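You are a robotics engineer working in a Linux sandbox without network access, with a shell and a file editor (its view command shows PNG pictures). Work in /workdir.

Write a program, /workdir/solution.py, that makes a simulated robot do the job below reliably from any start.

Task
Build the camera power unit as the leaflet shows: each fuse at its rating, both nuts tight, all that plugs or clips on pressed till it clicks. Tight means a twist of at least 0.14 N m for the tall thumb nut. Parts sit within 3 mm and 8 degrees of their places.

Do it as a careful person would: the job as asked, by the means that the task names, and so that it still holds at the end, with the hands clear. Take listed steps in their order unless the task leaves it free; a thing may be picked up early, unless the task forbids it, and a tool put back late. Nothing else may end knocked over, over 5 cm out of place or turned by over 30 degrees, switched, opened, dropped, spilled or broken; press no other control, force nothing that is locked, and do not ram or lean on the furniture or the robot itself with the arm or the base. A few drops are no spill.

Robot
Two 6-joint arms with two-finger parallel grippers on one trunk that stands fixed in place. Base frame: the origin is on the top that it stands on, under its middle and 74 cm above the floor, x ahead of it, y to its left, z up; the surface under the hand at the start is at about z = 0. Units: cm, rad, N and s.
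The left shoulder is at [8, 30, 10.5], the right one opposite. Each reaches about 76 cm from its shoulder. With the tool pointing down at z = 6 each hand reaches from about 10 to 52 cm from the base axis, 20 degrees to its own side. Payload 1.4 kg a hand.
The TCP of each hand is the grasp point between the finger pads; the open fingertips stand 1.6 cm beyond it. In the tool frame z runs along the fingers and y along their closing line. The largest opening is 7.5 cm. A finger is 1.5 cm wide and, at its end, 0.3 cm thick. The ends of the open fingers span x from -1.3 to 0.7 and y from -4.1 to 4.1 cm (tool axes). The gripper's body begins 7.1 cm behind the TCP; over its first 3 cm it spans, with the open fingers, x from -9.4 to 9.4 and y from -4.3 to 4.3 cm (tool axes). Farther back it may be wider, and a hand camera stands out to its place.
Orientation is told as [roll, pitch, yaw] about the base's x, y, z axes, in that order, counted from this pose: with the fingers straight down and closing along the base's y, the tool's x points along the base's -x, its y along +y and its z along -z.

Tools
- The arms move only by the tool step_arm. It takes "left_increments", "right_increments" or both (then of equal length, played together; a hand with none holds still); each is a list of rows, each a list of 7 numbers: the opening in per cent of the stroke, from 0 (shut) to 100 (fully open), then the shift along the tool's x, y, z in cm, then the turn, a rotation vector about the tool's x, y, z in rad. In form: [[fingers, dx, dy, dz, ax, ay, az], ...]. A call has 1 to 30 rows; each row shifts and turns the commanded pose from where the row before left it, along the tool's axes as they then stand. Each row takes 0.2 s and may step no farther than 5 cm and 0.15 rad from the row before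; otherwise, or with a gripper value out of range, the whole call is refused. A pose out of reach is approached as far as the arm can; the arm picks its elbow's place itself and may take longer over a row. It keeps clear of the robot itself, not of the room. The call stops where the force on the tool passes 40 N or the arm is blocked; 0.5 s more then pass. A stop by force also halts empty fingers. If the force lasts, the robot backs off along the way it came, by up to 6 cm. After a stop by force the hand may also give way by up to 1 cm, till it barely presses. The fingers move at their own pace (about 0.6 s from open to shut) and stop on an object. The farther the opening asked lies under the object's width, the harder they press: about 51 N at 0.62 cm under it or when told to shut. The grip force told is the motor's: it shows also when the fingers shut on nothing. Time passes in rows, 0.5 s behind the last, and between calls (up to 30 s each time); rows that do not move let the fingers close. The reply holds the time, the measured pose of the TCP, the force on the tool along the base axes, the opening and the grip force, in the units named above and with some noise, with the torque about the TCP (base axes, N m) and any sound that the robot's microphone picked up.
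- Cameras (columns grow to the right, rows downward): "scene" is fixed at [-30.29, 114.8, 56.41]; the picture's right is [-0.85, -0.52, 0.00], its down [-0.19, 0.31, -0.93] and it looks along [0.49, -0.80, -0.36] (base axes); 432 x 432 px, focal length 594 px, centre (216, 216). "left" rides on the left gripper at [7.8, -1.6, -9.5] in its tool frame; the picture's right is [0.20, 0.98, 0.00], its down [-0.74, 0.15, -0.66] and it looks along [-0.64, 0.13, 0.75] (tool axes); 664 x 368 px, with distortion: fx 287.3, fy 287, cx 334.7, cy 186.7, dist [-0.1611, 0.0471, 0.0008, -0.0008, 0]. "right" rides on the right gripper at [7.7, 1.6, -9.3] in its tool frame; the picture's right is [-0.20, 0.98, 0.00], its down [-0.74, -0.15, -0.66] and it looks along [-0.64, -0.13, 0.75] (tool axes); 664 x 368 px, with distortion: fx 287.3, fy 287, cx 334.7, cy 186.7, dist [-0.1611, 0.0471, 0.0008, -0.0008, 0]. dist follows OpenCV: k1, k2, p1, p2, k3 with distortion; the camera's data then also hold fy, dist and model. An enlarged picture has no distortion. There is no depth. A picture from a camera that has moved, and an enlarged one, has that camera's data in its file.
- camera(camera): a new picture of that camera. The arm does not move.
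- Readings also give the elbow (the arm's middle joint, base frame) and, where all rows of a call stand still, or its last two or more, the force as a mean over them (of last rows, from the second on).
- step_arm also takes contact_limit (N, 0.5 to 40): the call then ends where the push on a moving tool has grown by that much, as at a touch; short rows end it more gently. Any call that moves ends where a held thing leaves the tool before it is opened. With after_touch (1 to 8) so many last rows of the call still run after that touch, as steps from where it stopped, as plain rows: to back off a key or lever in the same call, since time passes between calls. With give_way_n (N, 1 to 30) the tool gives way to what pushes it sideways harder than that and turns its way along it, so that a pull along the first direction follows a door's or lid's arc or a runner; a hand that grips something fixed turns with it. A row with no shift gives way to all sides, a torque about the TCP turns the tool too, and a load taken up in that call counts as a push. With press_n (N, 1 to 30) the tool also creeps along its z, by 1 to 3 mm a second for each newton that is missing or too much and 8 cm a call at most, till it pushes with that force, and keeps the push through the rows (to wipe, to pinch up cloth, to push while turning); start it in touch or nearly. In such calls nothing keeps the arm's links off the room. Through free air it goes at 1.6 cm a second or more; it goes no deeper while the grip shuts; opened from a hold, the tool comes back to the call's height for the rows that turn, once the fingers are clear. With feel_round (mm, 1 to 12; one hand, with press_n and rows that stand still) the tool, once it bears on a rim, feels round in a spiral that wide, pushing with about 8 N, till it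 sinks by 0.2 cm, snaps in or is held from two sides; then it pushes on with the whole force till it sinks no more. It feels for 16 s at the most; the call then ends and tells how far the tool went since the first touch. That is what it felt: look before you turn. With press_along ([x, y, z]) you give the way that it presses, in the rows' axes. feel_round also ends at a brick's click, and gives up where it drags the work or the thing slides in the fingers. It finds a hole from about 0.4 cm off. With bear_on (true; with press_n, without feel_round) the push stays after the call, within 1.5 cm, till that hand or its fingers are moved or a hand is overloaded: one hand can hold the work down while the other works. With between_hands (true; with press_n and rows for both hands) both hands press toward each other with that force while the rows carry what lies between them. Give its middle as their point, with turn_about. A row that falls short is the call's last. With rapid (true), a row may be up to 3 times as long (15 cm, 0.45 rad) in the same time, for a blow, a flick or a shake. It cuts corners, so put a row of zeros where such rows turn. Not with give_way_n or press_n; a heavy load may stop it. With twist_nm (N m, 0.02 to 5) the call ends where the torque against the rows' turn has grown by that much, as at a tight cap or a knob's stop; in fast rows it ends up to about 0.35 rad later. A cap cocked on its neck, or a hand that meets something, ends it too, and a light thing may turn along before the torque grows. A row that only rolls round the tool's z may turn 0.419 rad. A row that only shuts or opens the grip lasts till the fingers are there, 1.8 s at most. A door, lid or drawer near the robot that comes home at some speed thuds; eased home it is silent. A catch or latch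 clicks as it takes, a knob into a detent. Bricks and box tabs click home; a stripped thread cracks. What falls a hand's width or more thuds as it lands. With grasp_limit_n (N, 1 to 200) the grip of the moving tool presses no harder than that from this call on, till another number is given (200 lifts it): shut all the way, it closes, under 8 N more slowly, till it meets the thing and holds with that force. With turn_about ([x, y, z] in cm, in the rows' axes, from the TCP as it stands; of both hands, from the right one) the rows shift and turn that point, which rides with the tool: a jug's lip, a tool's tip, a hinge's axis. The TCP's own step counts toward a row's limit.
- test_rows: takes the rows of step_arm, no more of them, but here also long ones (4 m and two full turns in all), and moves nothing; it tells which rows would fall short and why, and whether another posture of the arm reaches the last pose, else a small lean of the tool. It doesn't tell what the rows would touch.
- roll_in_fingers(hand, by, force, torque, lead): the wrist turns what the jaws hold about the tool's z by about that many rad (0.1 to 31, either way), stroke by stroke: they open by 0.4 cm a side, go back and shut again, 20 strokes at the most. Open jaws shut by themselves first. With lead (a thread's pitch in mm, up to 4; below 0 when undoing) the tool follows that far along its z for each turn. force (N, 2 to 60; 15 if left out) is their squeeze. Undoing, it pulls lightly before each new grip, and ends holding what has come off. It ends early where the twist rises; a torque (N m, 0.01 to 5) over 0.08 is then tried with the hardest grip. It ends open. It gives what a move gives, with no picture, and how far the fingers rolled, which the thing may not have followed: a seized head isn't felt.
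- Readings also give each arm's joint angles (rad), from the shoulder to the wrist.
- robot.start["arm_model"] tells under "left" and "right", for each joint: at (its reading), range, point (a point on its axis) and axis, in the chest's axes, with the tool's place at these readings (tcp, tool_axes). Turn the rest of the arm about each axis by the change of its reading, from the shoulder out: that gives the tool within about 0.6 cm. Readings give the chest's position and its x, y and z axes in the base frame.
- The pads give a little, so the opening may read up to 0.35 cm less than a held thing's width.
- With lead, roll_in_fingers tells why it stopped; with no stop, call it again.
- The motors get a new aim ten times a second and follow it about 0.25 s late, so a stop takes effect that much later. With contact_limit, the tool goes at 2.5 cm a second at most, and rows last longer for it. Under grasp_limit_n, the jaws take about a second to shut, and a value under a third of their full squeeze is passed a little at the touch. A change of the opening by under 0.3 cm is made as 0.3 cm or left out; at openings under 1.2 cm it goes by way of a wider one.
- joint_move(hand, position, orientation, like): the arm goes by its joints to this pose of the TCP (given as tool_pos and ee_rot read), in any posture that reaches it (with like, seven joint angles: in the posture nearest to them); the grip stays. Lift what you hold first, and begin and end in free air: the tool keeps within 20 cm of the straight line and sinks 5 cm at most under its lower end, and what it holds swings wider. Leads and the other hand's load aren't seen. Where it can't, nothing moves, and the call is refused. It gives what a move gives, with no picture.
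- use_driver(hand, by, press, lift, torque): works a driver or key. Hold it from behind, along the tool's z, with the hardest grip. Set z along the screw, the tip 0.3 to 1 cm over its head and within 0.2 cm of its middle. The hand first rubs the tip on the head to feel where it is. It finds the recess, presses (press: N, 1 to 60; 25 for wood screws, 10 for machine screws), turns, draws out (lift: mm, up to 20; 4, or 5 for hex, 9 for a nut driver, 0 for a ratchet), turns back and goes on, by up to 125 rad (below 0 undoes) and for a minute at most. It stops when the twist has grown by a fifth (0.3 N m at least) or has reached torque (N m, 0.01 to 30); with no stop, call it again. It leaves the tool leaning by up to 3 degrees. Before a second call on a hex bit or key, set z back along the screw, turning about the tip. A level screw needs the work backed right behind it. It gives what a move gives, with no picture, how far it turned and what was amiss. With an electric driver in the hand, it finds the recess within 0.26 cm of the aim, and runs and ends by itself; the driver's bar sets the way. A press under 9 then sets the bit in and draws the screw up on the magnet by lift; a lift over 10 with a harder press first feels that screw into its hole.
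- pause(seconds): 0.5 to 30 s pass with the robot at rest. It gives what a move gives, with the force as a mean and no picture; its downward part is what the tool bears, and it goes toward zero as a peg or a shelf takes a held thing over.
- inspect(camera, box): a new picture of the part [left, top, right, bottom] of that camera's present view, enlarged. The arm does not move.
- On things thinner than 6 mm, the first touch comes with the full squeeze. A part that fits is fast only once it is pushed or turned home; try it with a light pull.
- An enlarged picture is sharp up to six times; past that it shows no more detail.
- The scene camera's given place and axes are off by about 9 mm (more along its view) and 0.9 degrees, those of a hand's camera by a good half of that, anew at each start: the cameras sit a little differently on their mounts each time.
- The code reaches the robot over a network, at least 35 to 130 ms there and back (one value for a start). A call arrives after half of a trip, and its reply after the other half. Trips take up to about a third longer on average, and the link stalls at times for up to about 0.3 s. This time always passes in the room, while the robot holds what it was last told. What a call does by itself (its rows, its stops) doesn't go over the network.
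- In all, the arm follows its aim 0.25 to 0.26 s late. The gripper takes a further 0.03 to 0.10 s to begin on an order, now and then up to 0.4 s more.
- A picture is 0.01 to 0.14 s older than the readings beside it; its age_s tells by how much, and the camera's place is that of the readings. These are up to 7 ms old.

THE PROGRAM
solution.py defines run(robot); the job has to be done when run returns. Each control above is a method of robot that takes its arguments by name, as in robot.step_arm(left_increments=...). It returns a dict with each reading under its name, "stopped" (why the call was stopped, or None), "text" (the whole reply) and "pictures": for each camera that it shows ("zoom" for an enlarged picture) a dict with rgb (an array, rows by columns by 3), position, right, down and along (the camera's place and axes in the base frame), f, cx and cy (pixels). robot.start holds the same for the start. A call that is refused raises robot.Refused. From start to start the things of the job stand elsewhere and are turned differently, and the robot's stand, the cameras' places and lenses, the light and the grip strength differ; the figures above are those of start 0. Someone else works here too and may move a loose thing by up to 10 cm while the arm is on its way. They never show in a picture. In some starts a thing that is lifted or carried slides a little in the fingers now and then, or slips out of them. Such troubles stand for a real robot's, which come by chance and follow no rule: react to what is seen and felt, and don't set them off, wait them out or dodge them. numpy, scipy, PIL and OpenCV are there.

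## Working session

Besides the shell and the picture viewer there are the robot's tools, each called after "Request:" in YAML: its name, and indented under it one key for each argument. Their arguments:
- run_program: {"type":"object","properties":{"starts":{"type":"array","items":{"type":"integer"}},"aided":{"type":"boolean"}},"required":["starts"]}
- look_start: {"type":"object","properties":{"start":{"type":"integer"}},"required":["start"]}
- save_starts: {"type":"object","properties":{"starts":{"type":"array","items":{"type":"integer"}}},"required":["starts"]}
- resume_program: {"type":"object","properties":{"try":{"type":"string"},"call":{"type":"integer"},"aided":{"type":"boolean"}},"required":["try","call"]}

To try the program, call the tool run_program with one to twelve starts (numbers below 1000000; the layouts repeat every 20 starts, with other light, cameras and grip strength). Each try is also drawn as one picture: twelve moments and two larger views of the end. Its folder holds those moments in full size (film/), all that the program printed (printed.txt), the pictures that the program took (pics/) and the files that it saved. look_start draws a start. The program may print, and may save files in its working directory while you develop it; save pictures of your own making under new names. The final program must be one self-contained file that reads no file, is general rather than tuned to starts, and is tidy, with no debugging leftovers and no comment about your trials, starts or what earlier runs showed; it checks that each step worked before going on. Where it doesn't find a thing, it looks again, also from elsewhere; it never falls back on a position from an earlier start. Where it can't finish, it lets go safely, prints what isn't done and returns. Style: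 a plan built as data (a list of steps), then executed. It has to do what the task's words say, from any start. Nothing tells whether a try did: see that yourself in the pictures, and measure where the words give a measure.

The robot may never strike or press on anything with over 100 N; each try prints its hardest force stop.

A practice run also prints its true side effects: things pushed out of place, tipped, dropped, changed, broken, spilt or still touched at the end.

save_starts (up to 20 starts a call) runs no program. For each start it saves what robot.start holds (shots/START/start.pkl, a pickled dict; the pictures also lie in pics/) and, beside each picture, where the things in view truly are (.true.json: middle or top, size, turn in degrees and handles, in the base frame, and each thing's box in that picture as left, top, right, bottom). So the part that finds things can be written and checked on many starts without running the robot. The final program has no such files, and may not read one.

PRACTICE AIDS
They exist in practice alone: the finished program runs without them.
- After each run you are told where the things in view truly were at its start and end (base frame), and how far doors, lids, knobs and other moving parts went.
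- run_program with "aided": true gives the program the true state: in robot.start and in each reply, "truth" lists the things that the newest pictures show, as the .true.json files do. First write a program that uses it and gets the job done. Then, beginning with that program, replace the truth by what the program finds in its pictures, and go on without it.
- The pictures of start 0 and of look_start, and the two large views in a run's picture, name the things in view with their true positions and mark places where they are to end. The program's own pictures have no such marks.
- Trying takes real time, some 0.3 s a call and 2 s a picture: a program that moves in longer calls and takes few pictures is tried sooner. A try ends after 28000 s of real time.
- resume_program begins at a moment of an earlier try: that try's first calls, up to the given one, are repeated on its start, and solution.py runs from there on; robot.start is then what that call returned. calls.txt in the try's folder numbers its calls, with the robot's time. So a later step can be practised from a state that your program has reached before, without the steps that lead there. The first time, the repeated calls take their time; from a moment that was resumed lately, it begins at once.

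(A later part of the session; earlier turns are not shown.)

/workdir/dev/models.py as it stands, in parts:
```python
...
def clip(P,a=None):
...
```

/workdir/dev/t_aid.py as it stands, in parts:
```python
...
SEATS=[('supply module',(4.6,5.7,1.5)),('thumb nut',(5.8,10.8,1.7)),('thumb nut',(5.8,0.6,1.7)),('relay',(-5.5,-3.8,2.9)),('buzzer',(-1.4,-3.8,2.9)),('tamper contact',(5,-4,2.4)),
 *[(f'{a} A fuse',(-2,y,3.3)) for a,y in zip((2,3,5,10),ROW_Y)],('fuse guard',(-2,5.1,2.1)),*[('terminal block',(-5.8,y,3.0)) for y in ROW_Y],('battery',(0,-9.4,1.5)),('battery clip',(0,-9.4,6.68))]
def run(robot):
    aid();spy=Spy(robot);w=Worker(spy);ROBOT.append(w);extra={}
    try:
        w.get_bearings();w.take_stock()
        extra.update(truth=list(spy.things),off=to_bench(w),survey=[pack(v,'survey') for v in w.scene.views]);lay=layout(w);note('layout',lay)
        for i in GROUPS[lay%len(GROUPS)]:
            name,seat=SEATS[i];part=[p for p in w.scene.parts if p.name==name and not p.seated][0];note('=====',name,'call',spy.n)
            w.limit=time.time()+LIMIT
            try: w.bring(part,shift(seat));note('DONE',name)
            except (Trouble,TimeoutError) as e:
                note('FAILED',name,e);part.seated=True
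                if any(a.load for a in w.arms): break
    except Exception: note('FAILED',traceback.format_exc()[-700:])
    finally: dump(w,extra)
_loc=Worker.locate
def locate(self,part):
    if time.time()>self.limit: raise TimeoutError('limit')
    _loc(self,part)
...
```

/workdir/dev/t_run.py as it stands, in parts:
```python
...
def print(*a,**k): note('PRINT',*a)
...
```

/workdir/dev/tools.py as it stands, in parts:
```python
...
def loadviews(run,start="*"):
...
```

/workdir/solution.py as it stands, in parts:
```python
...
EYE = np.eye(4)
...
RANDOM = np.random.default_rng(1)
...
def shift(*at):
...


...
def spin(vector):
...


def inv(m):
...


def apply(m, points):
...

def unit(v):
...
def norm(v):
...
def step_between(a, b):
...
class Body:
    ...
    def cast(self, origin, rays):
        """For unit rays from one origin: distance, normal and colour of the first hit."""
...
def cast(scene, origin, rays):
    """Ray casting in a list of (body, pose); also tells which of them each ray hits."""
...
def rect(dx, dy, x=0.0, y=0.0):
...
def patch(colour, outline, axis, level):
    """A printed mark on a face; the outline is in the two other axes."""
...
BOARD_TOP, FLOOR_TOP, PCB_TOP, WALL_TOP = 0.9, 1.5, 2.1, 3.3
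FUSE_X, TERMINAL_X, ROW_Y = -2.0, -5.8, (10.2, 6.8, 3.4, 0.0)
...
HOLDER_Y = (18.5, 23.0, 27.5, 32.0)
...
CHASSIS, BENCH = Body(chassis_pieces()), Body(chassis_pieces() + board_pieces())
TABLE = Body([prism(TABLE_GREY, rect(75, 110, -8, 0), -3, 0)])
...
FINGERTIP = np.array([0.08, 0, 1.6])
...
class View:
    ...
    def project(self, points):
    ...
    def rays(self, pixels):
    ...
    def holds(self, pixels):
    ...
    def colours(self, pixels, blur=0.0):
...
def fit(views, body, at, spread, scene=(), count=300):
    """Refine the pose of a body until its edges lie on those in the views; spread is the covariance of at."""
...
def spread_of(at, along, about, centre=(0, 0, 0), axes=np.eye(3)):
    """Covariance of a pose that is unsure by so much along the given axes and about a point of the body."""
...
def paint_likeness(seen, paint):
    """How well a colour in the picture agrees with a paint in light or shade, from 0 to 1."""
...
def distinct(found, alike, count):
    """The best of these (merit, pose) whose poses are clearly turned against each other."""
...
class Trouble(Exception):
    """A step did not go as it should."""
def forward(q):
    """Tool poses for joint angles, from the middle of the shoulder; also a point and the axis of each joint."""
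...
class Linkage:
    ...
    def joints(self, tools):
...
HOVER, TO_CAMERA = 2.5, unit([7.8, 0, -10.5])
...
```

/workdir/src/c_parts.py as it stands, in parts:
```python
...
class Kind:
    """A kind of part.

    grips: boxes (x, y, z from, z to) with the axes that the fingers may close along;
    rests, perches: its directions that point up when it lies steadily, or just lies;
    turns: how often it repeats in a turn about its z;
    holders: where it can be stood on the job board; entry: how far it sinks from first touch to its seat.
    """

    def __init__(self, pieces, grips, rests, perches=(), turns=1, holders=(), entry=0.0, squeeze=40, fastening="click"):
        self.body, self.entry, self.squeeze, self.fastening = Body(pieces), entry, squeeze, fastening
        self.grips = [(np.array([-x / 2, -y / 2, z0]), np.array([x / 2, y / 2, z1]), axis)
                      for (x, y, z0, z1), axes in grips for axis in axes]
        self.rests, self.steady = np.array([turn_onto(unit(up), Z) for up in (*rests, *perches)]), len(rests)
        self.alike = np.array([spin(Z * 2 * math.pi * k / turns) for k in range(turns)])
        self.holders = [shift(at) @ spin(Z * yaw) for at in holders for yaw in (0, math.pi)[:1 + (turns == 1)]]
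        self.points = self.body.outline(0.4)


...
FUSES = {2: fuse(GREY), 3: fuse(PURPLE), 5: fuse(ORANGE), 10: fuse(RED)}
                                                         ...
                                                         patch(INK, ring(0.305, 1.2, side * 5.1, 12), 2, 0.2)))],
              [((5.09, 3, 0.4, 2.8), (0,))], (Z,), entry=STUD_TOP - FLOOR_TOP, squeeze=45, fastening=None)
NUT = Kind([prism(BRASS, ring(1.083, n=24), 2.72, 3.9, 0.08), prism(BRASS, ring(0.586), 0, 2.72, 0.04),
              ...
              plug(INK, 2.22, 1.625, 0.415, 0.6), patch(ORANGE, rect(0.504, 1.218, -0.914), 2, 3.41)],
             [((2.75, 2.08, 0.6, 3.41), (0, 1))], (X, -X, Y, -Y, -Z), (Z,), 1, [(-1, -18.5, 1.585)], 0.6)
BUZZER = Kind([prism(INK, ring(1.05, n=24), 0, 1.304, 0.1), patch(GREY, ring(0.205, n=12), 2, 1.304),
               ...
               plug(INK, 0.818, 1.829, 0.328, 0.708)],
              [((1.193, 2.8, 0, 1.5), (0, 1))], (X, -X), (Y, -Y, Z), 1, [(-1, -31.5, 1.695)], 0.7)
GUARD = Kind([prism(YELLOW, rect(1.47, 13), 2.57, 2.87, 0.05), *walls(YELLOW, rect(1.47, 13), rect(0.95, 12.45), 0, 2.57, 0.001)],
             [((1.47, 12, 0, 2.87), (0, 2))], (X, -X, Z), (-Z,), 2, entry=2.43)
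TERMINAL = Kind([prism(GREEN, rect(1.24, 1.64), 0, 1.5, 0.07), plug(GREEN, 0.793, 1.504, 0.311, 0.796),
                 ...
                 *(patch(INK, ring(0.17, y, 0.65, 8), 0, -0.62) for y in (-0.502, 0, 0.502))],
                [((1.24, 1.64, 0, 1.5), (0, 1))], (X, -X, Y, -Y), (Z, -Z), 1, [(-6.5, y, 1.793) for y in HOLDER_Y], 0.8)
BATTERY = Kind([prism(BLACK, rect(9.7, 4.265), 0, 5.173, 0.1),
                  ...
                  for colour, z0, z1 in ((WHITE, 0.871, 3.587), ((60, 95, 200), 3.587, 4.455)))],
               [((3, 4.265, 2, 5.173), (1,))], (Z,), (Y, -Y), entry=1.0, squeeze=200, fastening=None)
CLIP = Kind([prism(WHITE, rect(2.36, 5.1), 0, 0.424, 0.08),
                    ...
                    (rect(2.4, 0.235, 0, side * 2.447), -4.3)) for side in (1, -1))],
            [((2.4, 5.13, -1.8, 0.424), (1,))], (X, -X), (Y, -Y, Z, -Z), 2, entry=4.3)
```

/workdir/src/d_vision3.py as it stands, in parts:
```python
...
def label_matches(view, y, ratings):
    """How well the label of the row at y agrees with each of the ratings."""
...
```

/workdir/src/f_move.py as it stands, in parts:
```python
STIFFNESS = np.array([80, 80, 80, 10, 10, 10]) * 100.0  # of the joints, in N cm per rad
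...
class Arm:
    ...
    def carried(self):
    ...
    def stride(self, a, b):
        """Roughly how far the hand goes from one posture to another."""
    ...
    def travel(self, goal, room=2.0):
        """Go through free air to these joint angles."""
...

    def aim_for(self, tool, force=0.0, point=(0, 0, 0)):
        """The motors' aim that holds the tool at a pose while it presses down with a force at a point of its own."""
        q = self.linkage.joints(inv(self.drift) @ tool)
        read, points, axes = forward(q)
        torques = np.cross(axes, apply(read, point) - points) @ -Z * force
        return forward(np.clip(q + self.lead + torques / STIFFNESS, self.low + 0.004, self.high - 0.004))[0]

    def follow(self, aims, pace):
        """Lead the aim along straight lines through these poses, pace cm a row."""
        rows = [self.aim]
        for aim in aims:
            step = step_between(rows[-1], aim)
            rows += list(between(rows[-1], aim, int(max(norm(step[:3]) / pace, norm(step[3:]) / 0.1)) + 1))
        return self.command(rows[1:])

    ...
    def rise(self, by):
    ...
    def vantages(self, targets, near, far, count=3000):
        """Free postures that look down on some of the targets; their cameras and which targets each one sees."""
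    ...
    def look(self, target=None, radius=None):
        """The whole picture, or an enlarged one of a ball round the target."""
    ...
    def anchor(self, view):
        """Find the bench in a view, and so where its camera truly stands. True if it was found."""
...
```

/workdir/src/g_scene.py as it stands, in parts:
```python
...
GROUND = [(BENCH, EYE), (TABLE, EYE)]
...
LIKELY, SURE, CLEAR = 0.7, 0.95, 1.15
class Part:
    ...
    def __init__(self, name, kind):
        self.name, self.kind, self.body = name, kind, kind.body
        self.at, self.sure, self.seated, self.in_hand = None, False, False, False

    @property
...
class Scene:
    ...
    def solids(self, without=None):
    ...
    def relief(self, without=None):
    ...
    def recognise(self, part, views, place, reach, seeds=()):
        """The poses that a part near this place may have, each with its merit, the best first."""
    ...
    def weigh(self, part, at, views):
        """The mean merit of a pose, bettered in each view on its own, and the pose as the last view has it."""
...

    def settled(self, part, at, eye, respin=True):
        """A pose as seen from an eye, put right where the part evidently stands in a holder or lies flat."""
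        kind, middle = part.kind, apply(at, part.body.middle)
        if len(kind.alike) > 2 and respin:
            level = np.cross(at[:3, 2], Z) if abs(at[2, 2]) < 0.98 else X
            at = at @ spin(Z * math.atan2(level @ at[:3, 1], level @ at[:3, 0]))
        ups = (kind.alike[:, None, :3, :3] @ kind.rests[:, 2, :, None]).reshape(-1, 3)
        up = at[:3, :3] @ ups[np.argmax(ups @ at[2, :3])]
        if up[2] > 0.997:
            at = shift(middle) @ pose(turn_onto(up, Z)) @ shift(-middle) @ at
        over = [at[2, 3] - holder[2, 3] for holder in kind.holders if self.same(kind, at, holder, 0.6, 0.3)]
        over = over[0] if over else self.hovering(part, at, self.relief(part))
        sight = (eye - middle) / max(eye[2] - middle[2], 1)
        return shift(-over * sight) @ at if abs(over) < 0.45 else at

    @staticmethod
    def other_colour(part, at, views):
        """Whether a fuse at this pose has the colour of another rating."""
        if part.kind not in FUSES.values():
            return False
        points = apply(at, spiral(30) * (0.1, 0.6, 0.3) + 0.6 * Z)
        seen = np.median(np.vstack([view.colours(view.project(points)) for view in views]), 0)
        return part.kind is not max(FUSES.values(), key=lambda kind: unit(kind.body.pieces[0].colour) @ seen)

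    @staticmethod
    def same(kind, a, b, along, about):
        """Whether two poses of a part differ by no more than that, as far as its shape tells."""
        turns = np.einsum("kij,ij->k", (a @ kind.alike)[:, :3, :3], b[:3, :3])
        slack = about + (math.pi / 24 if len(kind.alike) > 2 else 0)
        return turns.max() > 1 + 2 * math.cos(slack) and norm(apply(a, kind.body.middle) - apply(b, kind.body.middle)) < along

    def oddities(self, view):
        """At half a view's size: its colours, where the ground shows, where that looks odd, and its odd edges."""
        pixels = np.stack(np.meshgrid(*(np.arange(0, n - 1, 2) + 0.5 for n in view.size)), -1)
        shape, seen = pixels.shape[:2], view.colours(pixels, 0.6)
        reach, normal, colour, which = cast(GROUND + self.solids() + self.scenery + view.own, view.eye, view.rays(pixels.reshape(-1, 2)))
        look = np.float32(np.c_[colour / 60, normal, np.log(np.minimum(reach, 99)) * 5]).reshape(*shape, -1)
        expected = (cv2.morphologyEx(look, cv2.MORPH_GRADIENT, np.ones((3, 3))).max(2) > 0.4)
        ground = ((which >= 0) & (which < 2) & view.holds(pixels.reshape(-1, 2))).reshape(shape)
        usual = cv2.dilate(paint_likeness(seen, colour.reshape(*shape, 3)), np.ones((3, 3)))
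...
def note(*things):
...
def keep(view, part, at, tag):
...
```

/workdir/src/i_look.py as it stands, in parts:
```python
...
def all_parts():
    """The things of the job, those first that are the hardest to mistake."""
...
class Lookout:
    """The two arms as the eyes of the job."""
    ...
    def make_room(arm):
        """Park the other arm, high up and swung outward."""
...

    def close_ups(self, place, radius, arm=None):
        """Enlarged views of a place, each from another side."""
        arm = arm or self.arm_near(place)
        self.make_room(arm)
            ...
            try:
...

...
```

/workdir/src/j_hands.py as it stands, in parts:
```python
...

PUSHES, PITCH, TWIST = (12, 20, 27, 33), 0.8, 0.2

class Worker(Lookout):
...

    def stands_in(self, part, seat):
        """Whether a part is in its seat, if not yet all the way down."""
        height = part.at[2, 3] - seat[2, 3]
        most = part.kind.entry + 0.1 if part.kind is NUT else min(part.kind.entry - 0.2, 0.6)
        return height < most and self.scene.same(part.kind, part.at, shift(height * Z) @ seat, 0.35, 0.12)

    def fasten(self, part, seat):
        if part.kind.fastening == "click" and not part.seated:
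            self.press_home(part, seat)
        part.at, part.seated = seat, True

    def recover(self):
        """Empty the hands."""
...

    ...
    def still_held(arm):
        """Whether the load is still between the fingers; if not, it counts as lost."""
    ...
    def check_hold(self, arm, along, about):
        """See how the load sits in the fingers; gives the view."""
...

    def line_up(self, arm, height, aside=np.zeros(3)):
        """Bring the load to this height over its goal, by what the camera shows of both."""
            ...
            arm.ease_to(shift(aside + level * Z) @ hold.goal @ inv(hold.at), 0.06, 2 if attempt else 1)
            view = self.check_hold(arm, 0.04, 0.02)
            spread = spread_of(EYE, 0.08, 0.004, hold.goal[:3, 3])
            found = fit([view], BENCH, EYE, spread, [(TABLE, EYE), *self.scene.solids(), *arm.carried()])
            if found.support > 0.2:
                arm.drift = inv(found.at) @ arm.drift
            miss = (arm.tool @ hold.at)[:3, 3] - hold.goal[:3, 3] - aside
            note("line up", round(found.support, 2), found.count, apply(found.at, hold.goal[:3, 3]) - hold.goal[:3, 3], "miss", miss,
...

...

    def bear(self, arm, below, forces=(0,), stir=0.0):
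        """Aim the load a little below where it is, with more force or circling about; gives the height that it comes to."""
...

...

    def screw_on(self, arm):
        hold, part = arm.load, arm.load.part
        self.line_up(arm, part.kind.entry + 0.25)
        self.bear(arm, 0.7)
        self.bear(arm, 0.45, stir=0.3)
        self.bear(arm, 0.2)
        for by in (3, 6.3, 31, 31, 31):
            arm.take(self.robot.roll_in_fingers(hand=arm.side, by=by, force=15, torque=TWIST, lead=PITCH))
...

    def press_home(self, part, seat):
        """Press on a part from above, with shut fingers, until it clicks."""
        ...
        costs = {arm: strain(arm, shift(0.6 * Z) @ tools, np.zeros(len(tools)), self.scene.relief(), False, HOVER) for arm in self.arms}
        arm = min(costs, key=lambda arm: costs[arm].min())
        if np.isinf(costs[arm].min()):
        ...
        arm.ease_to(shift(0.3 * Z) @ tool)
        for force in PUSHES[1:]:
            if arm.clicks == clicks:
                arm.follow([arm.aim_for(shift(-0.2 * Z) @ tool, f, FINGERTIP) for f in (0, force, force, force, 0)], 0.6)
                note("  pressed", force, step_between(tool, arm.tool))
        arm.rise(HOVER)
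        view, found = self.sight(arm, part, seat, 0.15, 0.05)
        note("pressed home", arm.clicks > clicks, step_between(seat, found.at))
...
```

View /workdir/v/a.png

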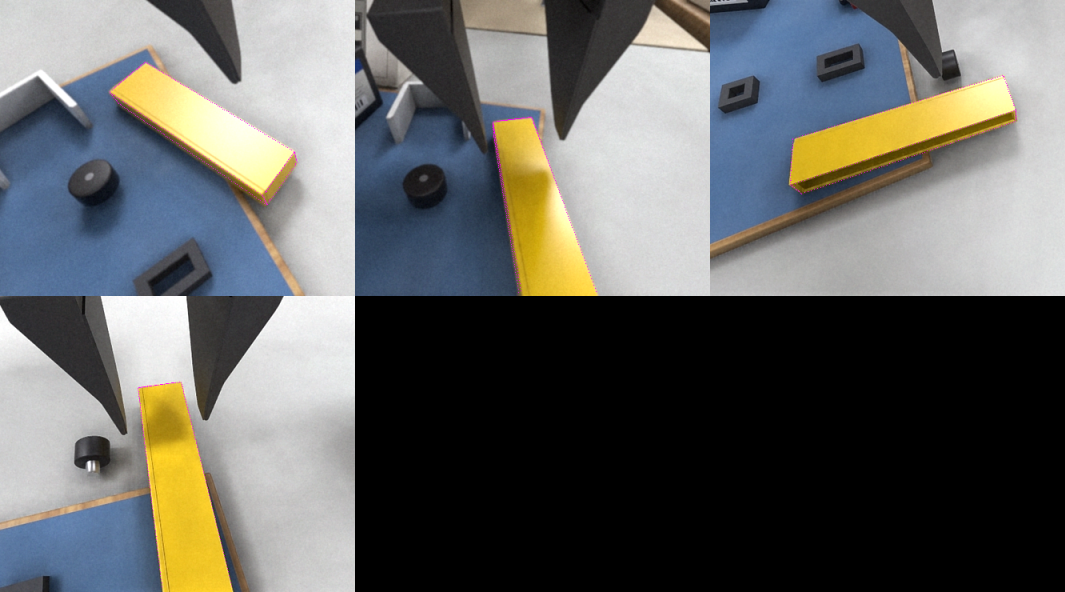

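```bash
cd /workdir; python3 - <<'E'
p='src/c_parts.py';s=open(p).read()
s=s.replace('''entry=0.0, squeeze=40, fastening="click"):
''','''entry=0.0, squeeze=200, fastening="click",
                 telltale=None):
''')
s=s.replace('''        self.points = self.body.outline(0.4)
''','''        self.points, self.telltale = self.body.outline(0.4), telltale
        self.twin = spin(Z * math.pi) if turns == 1 else shift(Z * self.body.high[2]) @ spin(Y * math.pi)
''')
s=s.replace('''first touch to its seat.
''','''first touch to its seat;
    telltale: the side whose marks tell it from its twin, the pose with the same outline.
''')
s=s.replace('squeeze=45, fastening=None)','fastening=None, telltale=Z)').replace('squeeze=200, fastening=None)','fastening=None, telltale=Z)')
s=s.replace('[(-1, -18.5, 1.585)], 0.6)','[(-1, -18.5, 1.585)], 0.6, telltale=Z)').replace('[(-1, -31.5, 1.695)], 0.7)','[(-1, -31.5, 1.695)], 0.7, telltale=Z)')
s=s.replace('for y in HOLDER_Y], 0.8)','for y in HOLDER_Y], 0.8,\n                telltale=-X)')
s=s.replace('''0, 2.57, 0.001)],
             [((1.47, 12, 0, 2.87), (0, 2))], (X, -X, Z), (-Z,), 2, entry=2.43)''','''0, 2.57, 0.001),
              patch((90, 72, 15), rect(0.95, 12.45), 2, 0)],
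             [((1.47, 12, 0, 2.87), (0, 2))], (X, -X, Z), (-Z,), 2, entry=2.43, squeeze=40, telltale=-Z)''')
s=s.replace('2, entry=4.3)','2, entry=4.3, squeeze=40)')
open(p,'w').write(s)

p='src/g_scene.py';s=open(p).read()
s=s.replace('''    def settled(''','''    def contest(self, part, at, view):
        """How clearly the paint in a view speaks for a pose (1) or for its twin (-1)."""
        outline = view.project(apply(at, part.body.corners))
        grid = np.stack(np.meshgrid(*np.linspace(outline.min(0), outline.max(0), 110).T), -1)
        pixels, others = grid.reshape(-1, 2), GROUND + self.solids(part) + view.own
        (_, _, mine, which), (_, _, twins, which_else) = (cast([(part.body, p), *others], view.eye, view.rays(pixels))
                                                          for p in (at, at @ part.kind.twin))
        differ = (which == 0) & (which_else == 0) & (np.abs(mine - twins).sum(1) > 40) & view.holds(pixels)
        differ = cv2.erode(np.uint8(differ).reshape(110, 110), np.ones((3, 3))).ravel() > 0
        seen = view.colours(pixels)[differ] if differ.any() else mine[differ]
        return (paint_likeness(seen, mine[differ]) - paint_likeness(seen, twins[differ])).sum() / (differ.sum() + 40)

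    def settled(''')
s=s.replace('''        self.at, self.sure, self.seated, self.in_hand = None, False, False, False
''','''        self.at, self.sure, self.seated, self.in_hand, self.pressed = None, False, False, False, False
        self.last_seen, self.vouched = None, False
''')
open(p,'w').write(s)

p='src/i_look.py';s=open(p).read()
a=s.index('    def close_ups(');b=s.index('    def locate(')
s=s[:a]+'''    def close_ups(self, place, radius, faces=lambda: [Z]):
        """Enlarged views of a place, each from another side, and if possible onto one of the faces."""
        for arm in sorted(self.arms, key=lambda arm: norm(arm.linkage.foot[:3, 3] - place)):
            top = place + Z * max(self.scene.relief().height(place) - place[2], 0)
            self.make_room(arm)
            q, cameras, shown = arm.vantages(top[None], 12 + radius, 19 + radius, 5000)
            q, sides = q[shown[:, 0]], unit(cameras[shown[:, 0], :3, 3] - place)
            novelty = 1 - 0.5 * np.abs(sides[:, 2] - 0.8)
            for _ in range(min(len(q), 6)):
                facing = np.clip((sides @ np.transpose(faces())).max(1), 0.15, 0.6)
                best = np.argmax(novelty * facing / (100 + arm.stride(q, arm.q)))
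                novelty *= np.clip(np.linalg.norm(sides - sides[best], axis=1), 0, 1)
                try:
                    arm.travel(q[best])
                except Trouble:
                    continue
                arm.anchor(arm.look())
                yield arm.look(place, radius)

    def examine(self, part, guess):
        """Look from close by whether a part lies about there, and how. True if it does."""
        scene, kind, body = self.scene, part.kind, part.body
        part.at, place, reach = guess, apply(guess, body.middle), 0.4 + 0.25 * body.radius
        views, ranking, votes, marked = [], [(0, guess)], [], kind.telltale is not None

        def telltales():
            return [(ranking[0][1] @ turn)[:3, :3] @ kind.telltale for turn in (EYE, kind.twin)] if marked else [Z]

        def side(a, b):
            """1 if two poses are the same, -1 if they are twins."""
            return int(scene.same(kind, a, b, 1, 0.5)) - int(marked and scene.same(kind, a @ kind.twin, b, 1, 0.5))

        for view in itertools.islice(self.close_ups(place, body.radius + reach, telltales), 4):
            views.append(view)
            found = scene.recognise(part, [view], place, reach, [guess])
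            rivals = [at for _, at in distinct(found[:3] + ranking[:3], kind.alike, 4)]
            ranking = distinct([scene.weigh(part, at, views) for at in rivals + [rivals[0] @ kind.twin] * marked], kind.alike, 4)
            merit, best = ranking[0]
            lead = merit - max([m for m, at in ranking if not side(best, at)], default=0)
            if marked:
                votes.append((best, scene.contest(part, best, view)))
            vote = sum(side(best, at) * v for at, v in votes) + 0.5 * sum(merit - m for m, at in ranking if side(best, at) < 0)
            note("examine", part.name, [round(m, 2) for m, _ in found[:3]], [round(m, 2) for m, _ in ranking], round(lead, 2), round(vote, 2))
            keep(view, part, best, "examine")
            if merit < 0.6 * SURE and len(views) > 1 or merit > SURE and lead * len(views) > 0.12 and abs(vote) >= 0.3 * marked:
                break
        part.sure = ranking[0][0] > 0.9 * SURE
        part.at = scene.settled(part, best @ kind.twin if vote < 0 else best, views[-1].eye) if part.sure else None
        if not part.sure:
            scene.mistaken.append((kind, place))
        return part.sure

    def read_ratings(self):
        """The rating that is printed beside each fuse holder."""
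        evidence = np.zeros((len(ROW_Y), len(FUSES)))
        orders = np.array(list(itertools.permutations(range(len(FUSES)))))
        for view in self.close_ups(np.array([LABEL_X, np.mean(ROW_Y), PCB_TOP]), 6.5):
            matches = np.array([label_matches(view, y, FUSES) for y in ROW_Y])
            evidence += matches * (matches.max(1, keepdims=True) > 0.8)
            totals = evidence[np.arange(len(ROW_Y)), orders].sum(1)
            note("ratings", matches.ravel(), np.diff(np.sort(totals))[-1])
            if np.diff(np.sort(totals))[-1] > 0.08:
                return [list(FUSES)[i] for i in orders[totals.argmax()]]
        raise Trouble("the ratings on the circuit board could not be read")

'''+s[b:]
open(p,'w').write(s)

p='src/j_hands.py';s=open(p).read()
s=s.replace('PUSHES, PITCH, TWIST = (12, 20, 27, 33), 0.8, 0.2','PUSHES, PITCH, TWIST = (14, 22, 28, 34), 0.8, 0.2')
a=s.index('    def stands_in(');b=s.index('    def recover(')
s=s[:a]+'''    def stands_in(self, part, seat):
        """Whether a part is in its seat, if not yet all the way down."""
        height = part.at[2, 3] - seat[2, 3]
        most = min(part.kind.entry + 0.05, 1.0) if part.kind.fastening == "click" and not part.pressed else 0.25
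        return part.seated or height < most and self.scene.same(part.kind, part.at, shift(height * Z) @ seat, 0.4, 0.15)

    def fasten(self, part, seat):
        if part.kind.fastening == "click" and not part.seated:
            self.press_home(part, seat)
        part.at, part.seated = seat, True

'''+s[b:]
a=s.index('    def bear(');b=s.index('    def screw_on(')
s=s[:a]+'''    def bear(self, arm, level, force=0.0, stir=0.0):
        """Aim the load at a level over its goal, with more force or after circling about; gives the height that it comes to."""
        hold = arm.load
        goal = shift(max(level, -0.25) * Z) @ hold.goal
        circle = [shift(stir * math.cos(a), stir * math.sin(a), 0) @ goal @ spin(Z * 0.05 * stir * math.sin(2 * a))
                  for a in np.arange(10 * (stir > 0)) * math.pi / 3]
        aims = [arm.aim_for(at @ inv(hold.at), force, hold.at[:3, 3]) for at in circle + [goal] * (2 if force else 1)]
        arm.follow(aims, 1.5 if force or stir else 0.3)
        note("  bear", round(level, 2), round(force), stir, "->", step_between(hold.goal, arm.tool @ hold.at), arm.reply[arm.side + "_ft_force"])
        if not self.still_held(arm):
            raise Trouble("it slipped out of the fingers")
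        return self.height(arm)

    def sink(self, arm):
        """Let the load down as far as it goes under a light push; gives its height then."""
        height, stirs = self.height(arm), [0.3, 0.55]
        while height > 0.2:
            before, height = height, self.bear(arm, height - 0.85)
            while height > max(before - 0.4, 0.3) and stirs:
                height = self.bear(arm, min(height, before) - 0.5, stir=stirs.pop(0))
            if height > before - 0.4:
                break
        return height

    def insert(self, arm, till_click):
        """Put the load into its socket, and push it as hard as the wrist can at this tilt."""
        hold, clicks, entry = arm.load, arm.clicks, arm.load.part.kind.entry
        for attempt in range(3):
            self.line_up(arm, entry + 0.25, RANDOM.normal(0, 0.05 * attempt, 3) * (1, 1, 0))
            height, most = self.sink(arm), arm.strength(hold.at[:3, 3])
            for force in sorted({min(force, most) for force in PUSHES}) if till_click else [10] * int(height > 0.25):
                if arm.clicks == clicks and height < entry + 0.1 and (force <= PUSHES[0] or height < 1.3):
                    height = self.bear(arm, height - 0.1, force)
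            height = self.bear(arm, height, 1.5)
            hold.part.seated, hold.part.pressed = till_click and arm.clicks > clicks, False
            if hold.part.seated:
                return
            self.take_bearing(arm)
            at = arm.tool @ hold.at
            note("  stands at", step_between(hold.goal, at))
            deep = min(entry - 0.08, 1.0) if till_click else 0.3
            if self.height(arm) < deep and self.scene.same(hold.part.kind, at, shift(self.height(arm) * Z) @ hold.goal, 0.3, 0.15):
                return
            arm.follow([arm.aim_for(shift((entry + 0.8) * Z) @ hold.goal @ inv(hold.at))], 0.5)
            if till_click and self.height(arm) < entry:
                self.bear(arm, self.height(arm), 1.5)
                return
        raise Trouble("it does not go in")

'''+s[b:]
s=s.replace('''            view = self.check_hold(arm, 0.04, 0.02)
            spread = spread_of(EYE, 0.08, 0.004, hold.goal[:3, 3])
            found = fit([view], BENCH, EYE, spread, [(TABLE, EYE), *self.scene.solids(), *arm.carried()])
            if found.support > 0.2:
                arm.drift = inv(found.at) @ arm.drift
''','''            found = self.take_bearing(arm)
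''').replace('''    def line_up(''','''    def take_bearing(self, arm):
        """See the load and the bench round its goal in one picture."""
        view = self.check_hold(arm, 0.04, 0.02)
        spread = spread_of(EYE, 0.06, 0.004, arm.load.goal[:3, 3])
        found = fit([view], BENCH, EYE, spread, [(TABLE, EYE), *self.scene.solids(), *arm.carried()])
        if found.support > 0.2:
            arm.drift = inv(found.at) @ arm.drift
        return found

    def line_up(''')
s=s.replace('''        self.bear(arm, 0.7)
        self.bear(arm, 0.45, stir=0.3)
        self.bear(arm, 0.2)
''','''        height = self.bear(arm, 0.6)
        height = self.bear(arm, height - 0.4, stir=0.3)
        self.bear(arm, height, 1.5)
''')
s=s.replace('''        arm = min(costs, key''','''        costs = {arm: cost + 30 / np.array([arm.strength(FINGERTIP, tool) for tool in tools]) for arm, cost in costs.items()}
        arm = min(costs, key''')
s=s.replace('''        for force in PUSHES[1:]:
            if arm.clicks == clicks:
                arm.follow([arm.aim_for(shift(-0.2 * Z) @ tool, f, FINGERTIP) for f in (0, force, force, force, 0)], 0.6)
                note("  pressed", force, step_between(tool, arm.tool))
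        arm.rise(HOVER)
''','''        arm.follow([arm.aim_for(shift(-0.3 * Z) @ tool)], 0.3)
        part.pressed = True
        for force in PUSHES:
            if arm.clicks == clicks:
                level = max((arm.tool - tool)[2, 3], -1.2)
                arm.follow([arm.aim_for(shift(level * Z) @ tool, force, FINGERTIP)] * 2, 1.2)
                note("  pressed", force, (arm.tool - tool)[:3, 3], arm.reply[arm.side + "_ft_force"])
        arm.follow([arm.aim_for(shift(level * Z) @ tool)], 1.5)
        arm.rise(HOVER)
''')
open(p,'w').write(s)

p='src/f_move.py';s=open(p).read()
a=s.index('    def aim_for(');b=s.index('    def follow(')
s=s[:a]+'''    @staticmethod
    def give(q, point):
        """How far each joint gives for a newton with which a point of the tool presses down."""
        read, points, axes = forward(q)
        return np.cross(axes, apply(read, point) - points) @ -Z / STIFFNESS

    def strength(self, point, tool=None):
        """The most force with which a point of the tool can press down."""
        q = self.q if tool is None else self.linkage.joints(tool)
        give = self.give(q, point)
        room = np.clip(np.where(give > 0, self.high - q, q - self.low), 0.02, 0.36)
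        return float((room / (np.abs(give) + 1e-9)).min())

    def aim_for(self, tool, force=0.0, point=(0, 0, 0)):
        """The motors' aim that holds the tool at a pose while a point of it presses down with a force."""
        q = self.linkage.joints(inv(self.drift) @ tool)
        return forward(np.clip(q + self.lead + force * self.give(q, point), self.low + 0.004, self.high - 0.004))[0]

'''+s[b:]
open(p,'w').write(s)
p='dev/t_aid.py';s=open(p).read()
s=s.replace("zip((2,3,5,10),ROW_Y)","zip((3,10,2,5),ROW_Y)").replace("note('layout',lay)","note('layout',lay);note(w.read_ratings())")
open(p,'w').write(s)
E
cd dev; python3 - <<'E'
from tools import *
for st in range(8):
    V,D=loadviews(17,st);sc=Scene(all_parts());P={p.name:p for p in sc.parts}
    print(st,[(v.name[:7],round(float(sc.contest(P[v.name],v.part_at,v)),2)) for v in V if v.tag=='examine' and P[v.name].kind.telltale is not None])
E
cd ..; echo "GROUPS=[(0,1,2),(3,4,5,11,12),(15,16,13),(6,7,8,9,10)];LIMIT=250" > dev/t1.py; python3 dev/build.py dev/t_run.py dev/t_aid.py dev/t1.py; python3 -m pyflakes solution.py 2>/dev/null | head
```

```text
0 [('supply ', 0.81)]
1 [('relay', 0.8), ('tamper ', 0.35)]
2 [('battery', 0.76)]
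3 [('fuse gu', 0.0)]
4 [('supply ', 0.84)]
5 [('relay', 0.81), ('tamper ', 0.38)]
6 [('battery', 0.0), ('battery', 0.69)]
7 [('fuse gu', -0.24)]
```

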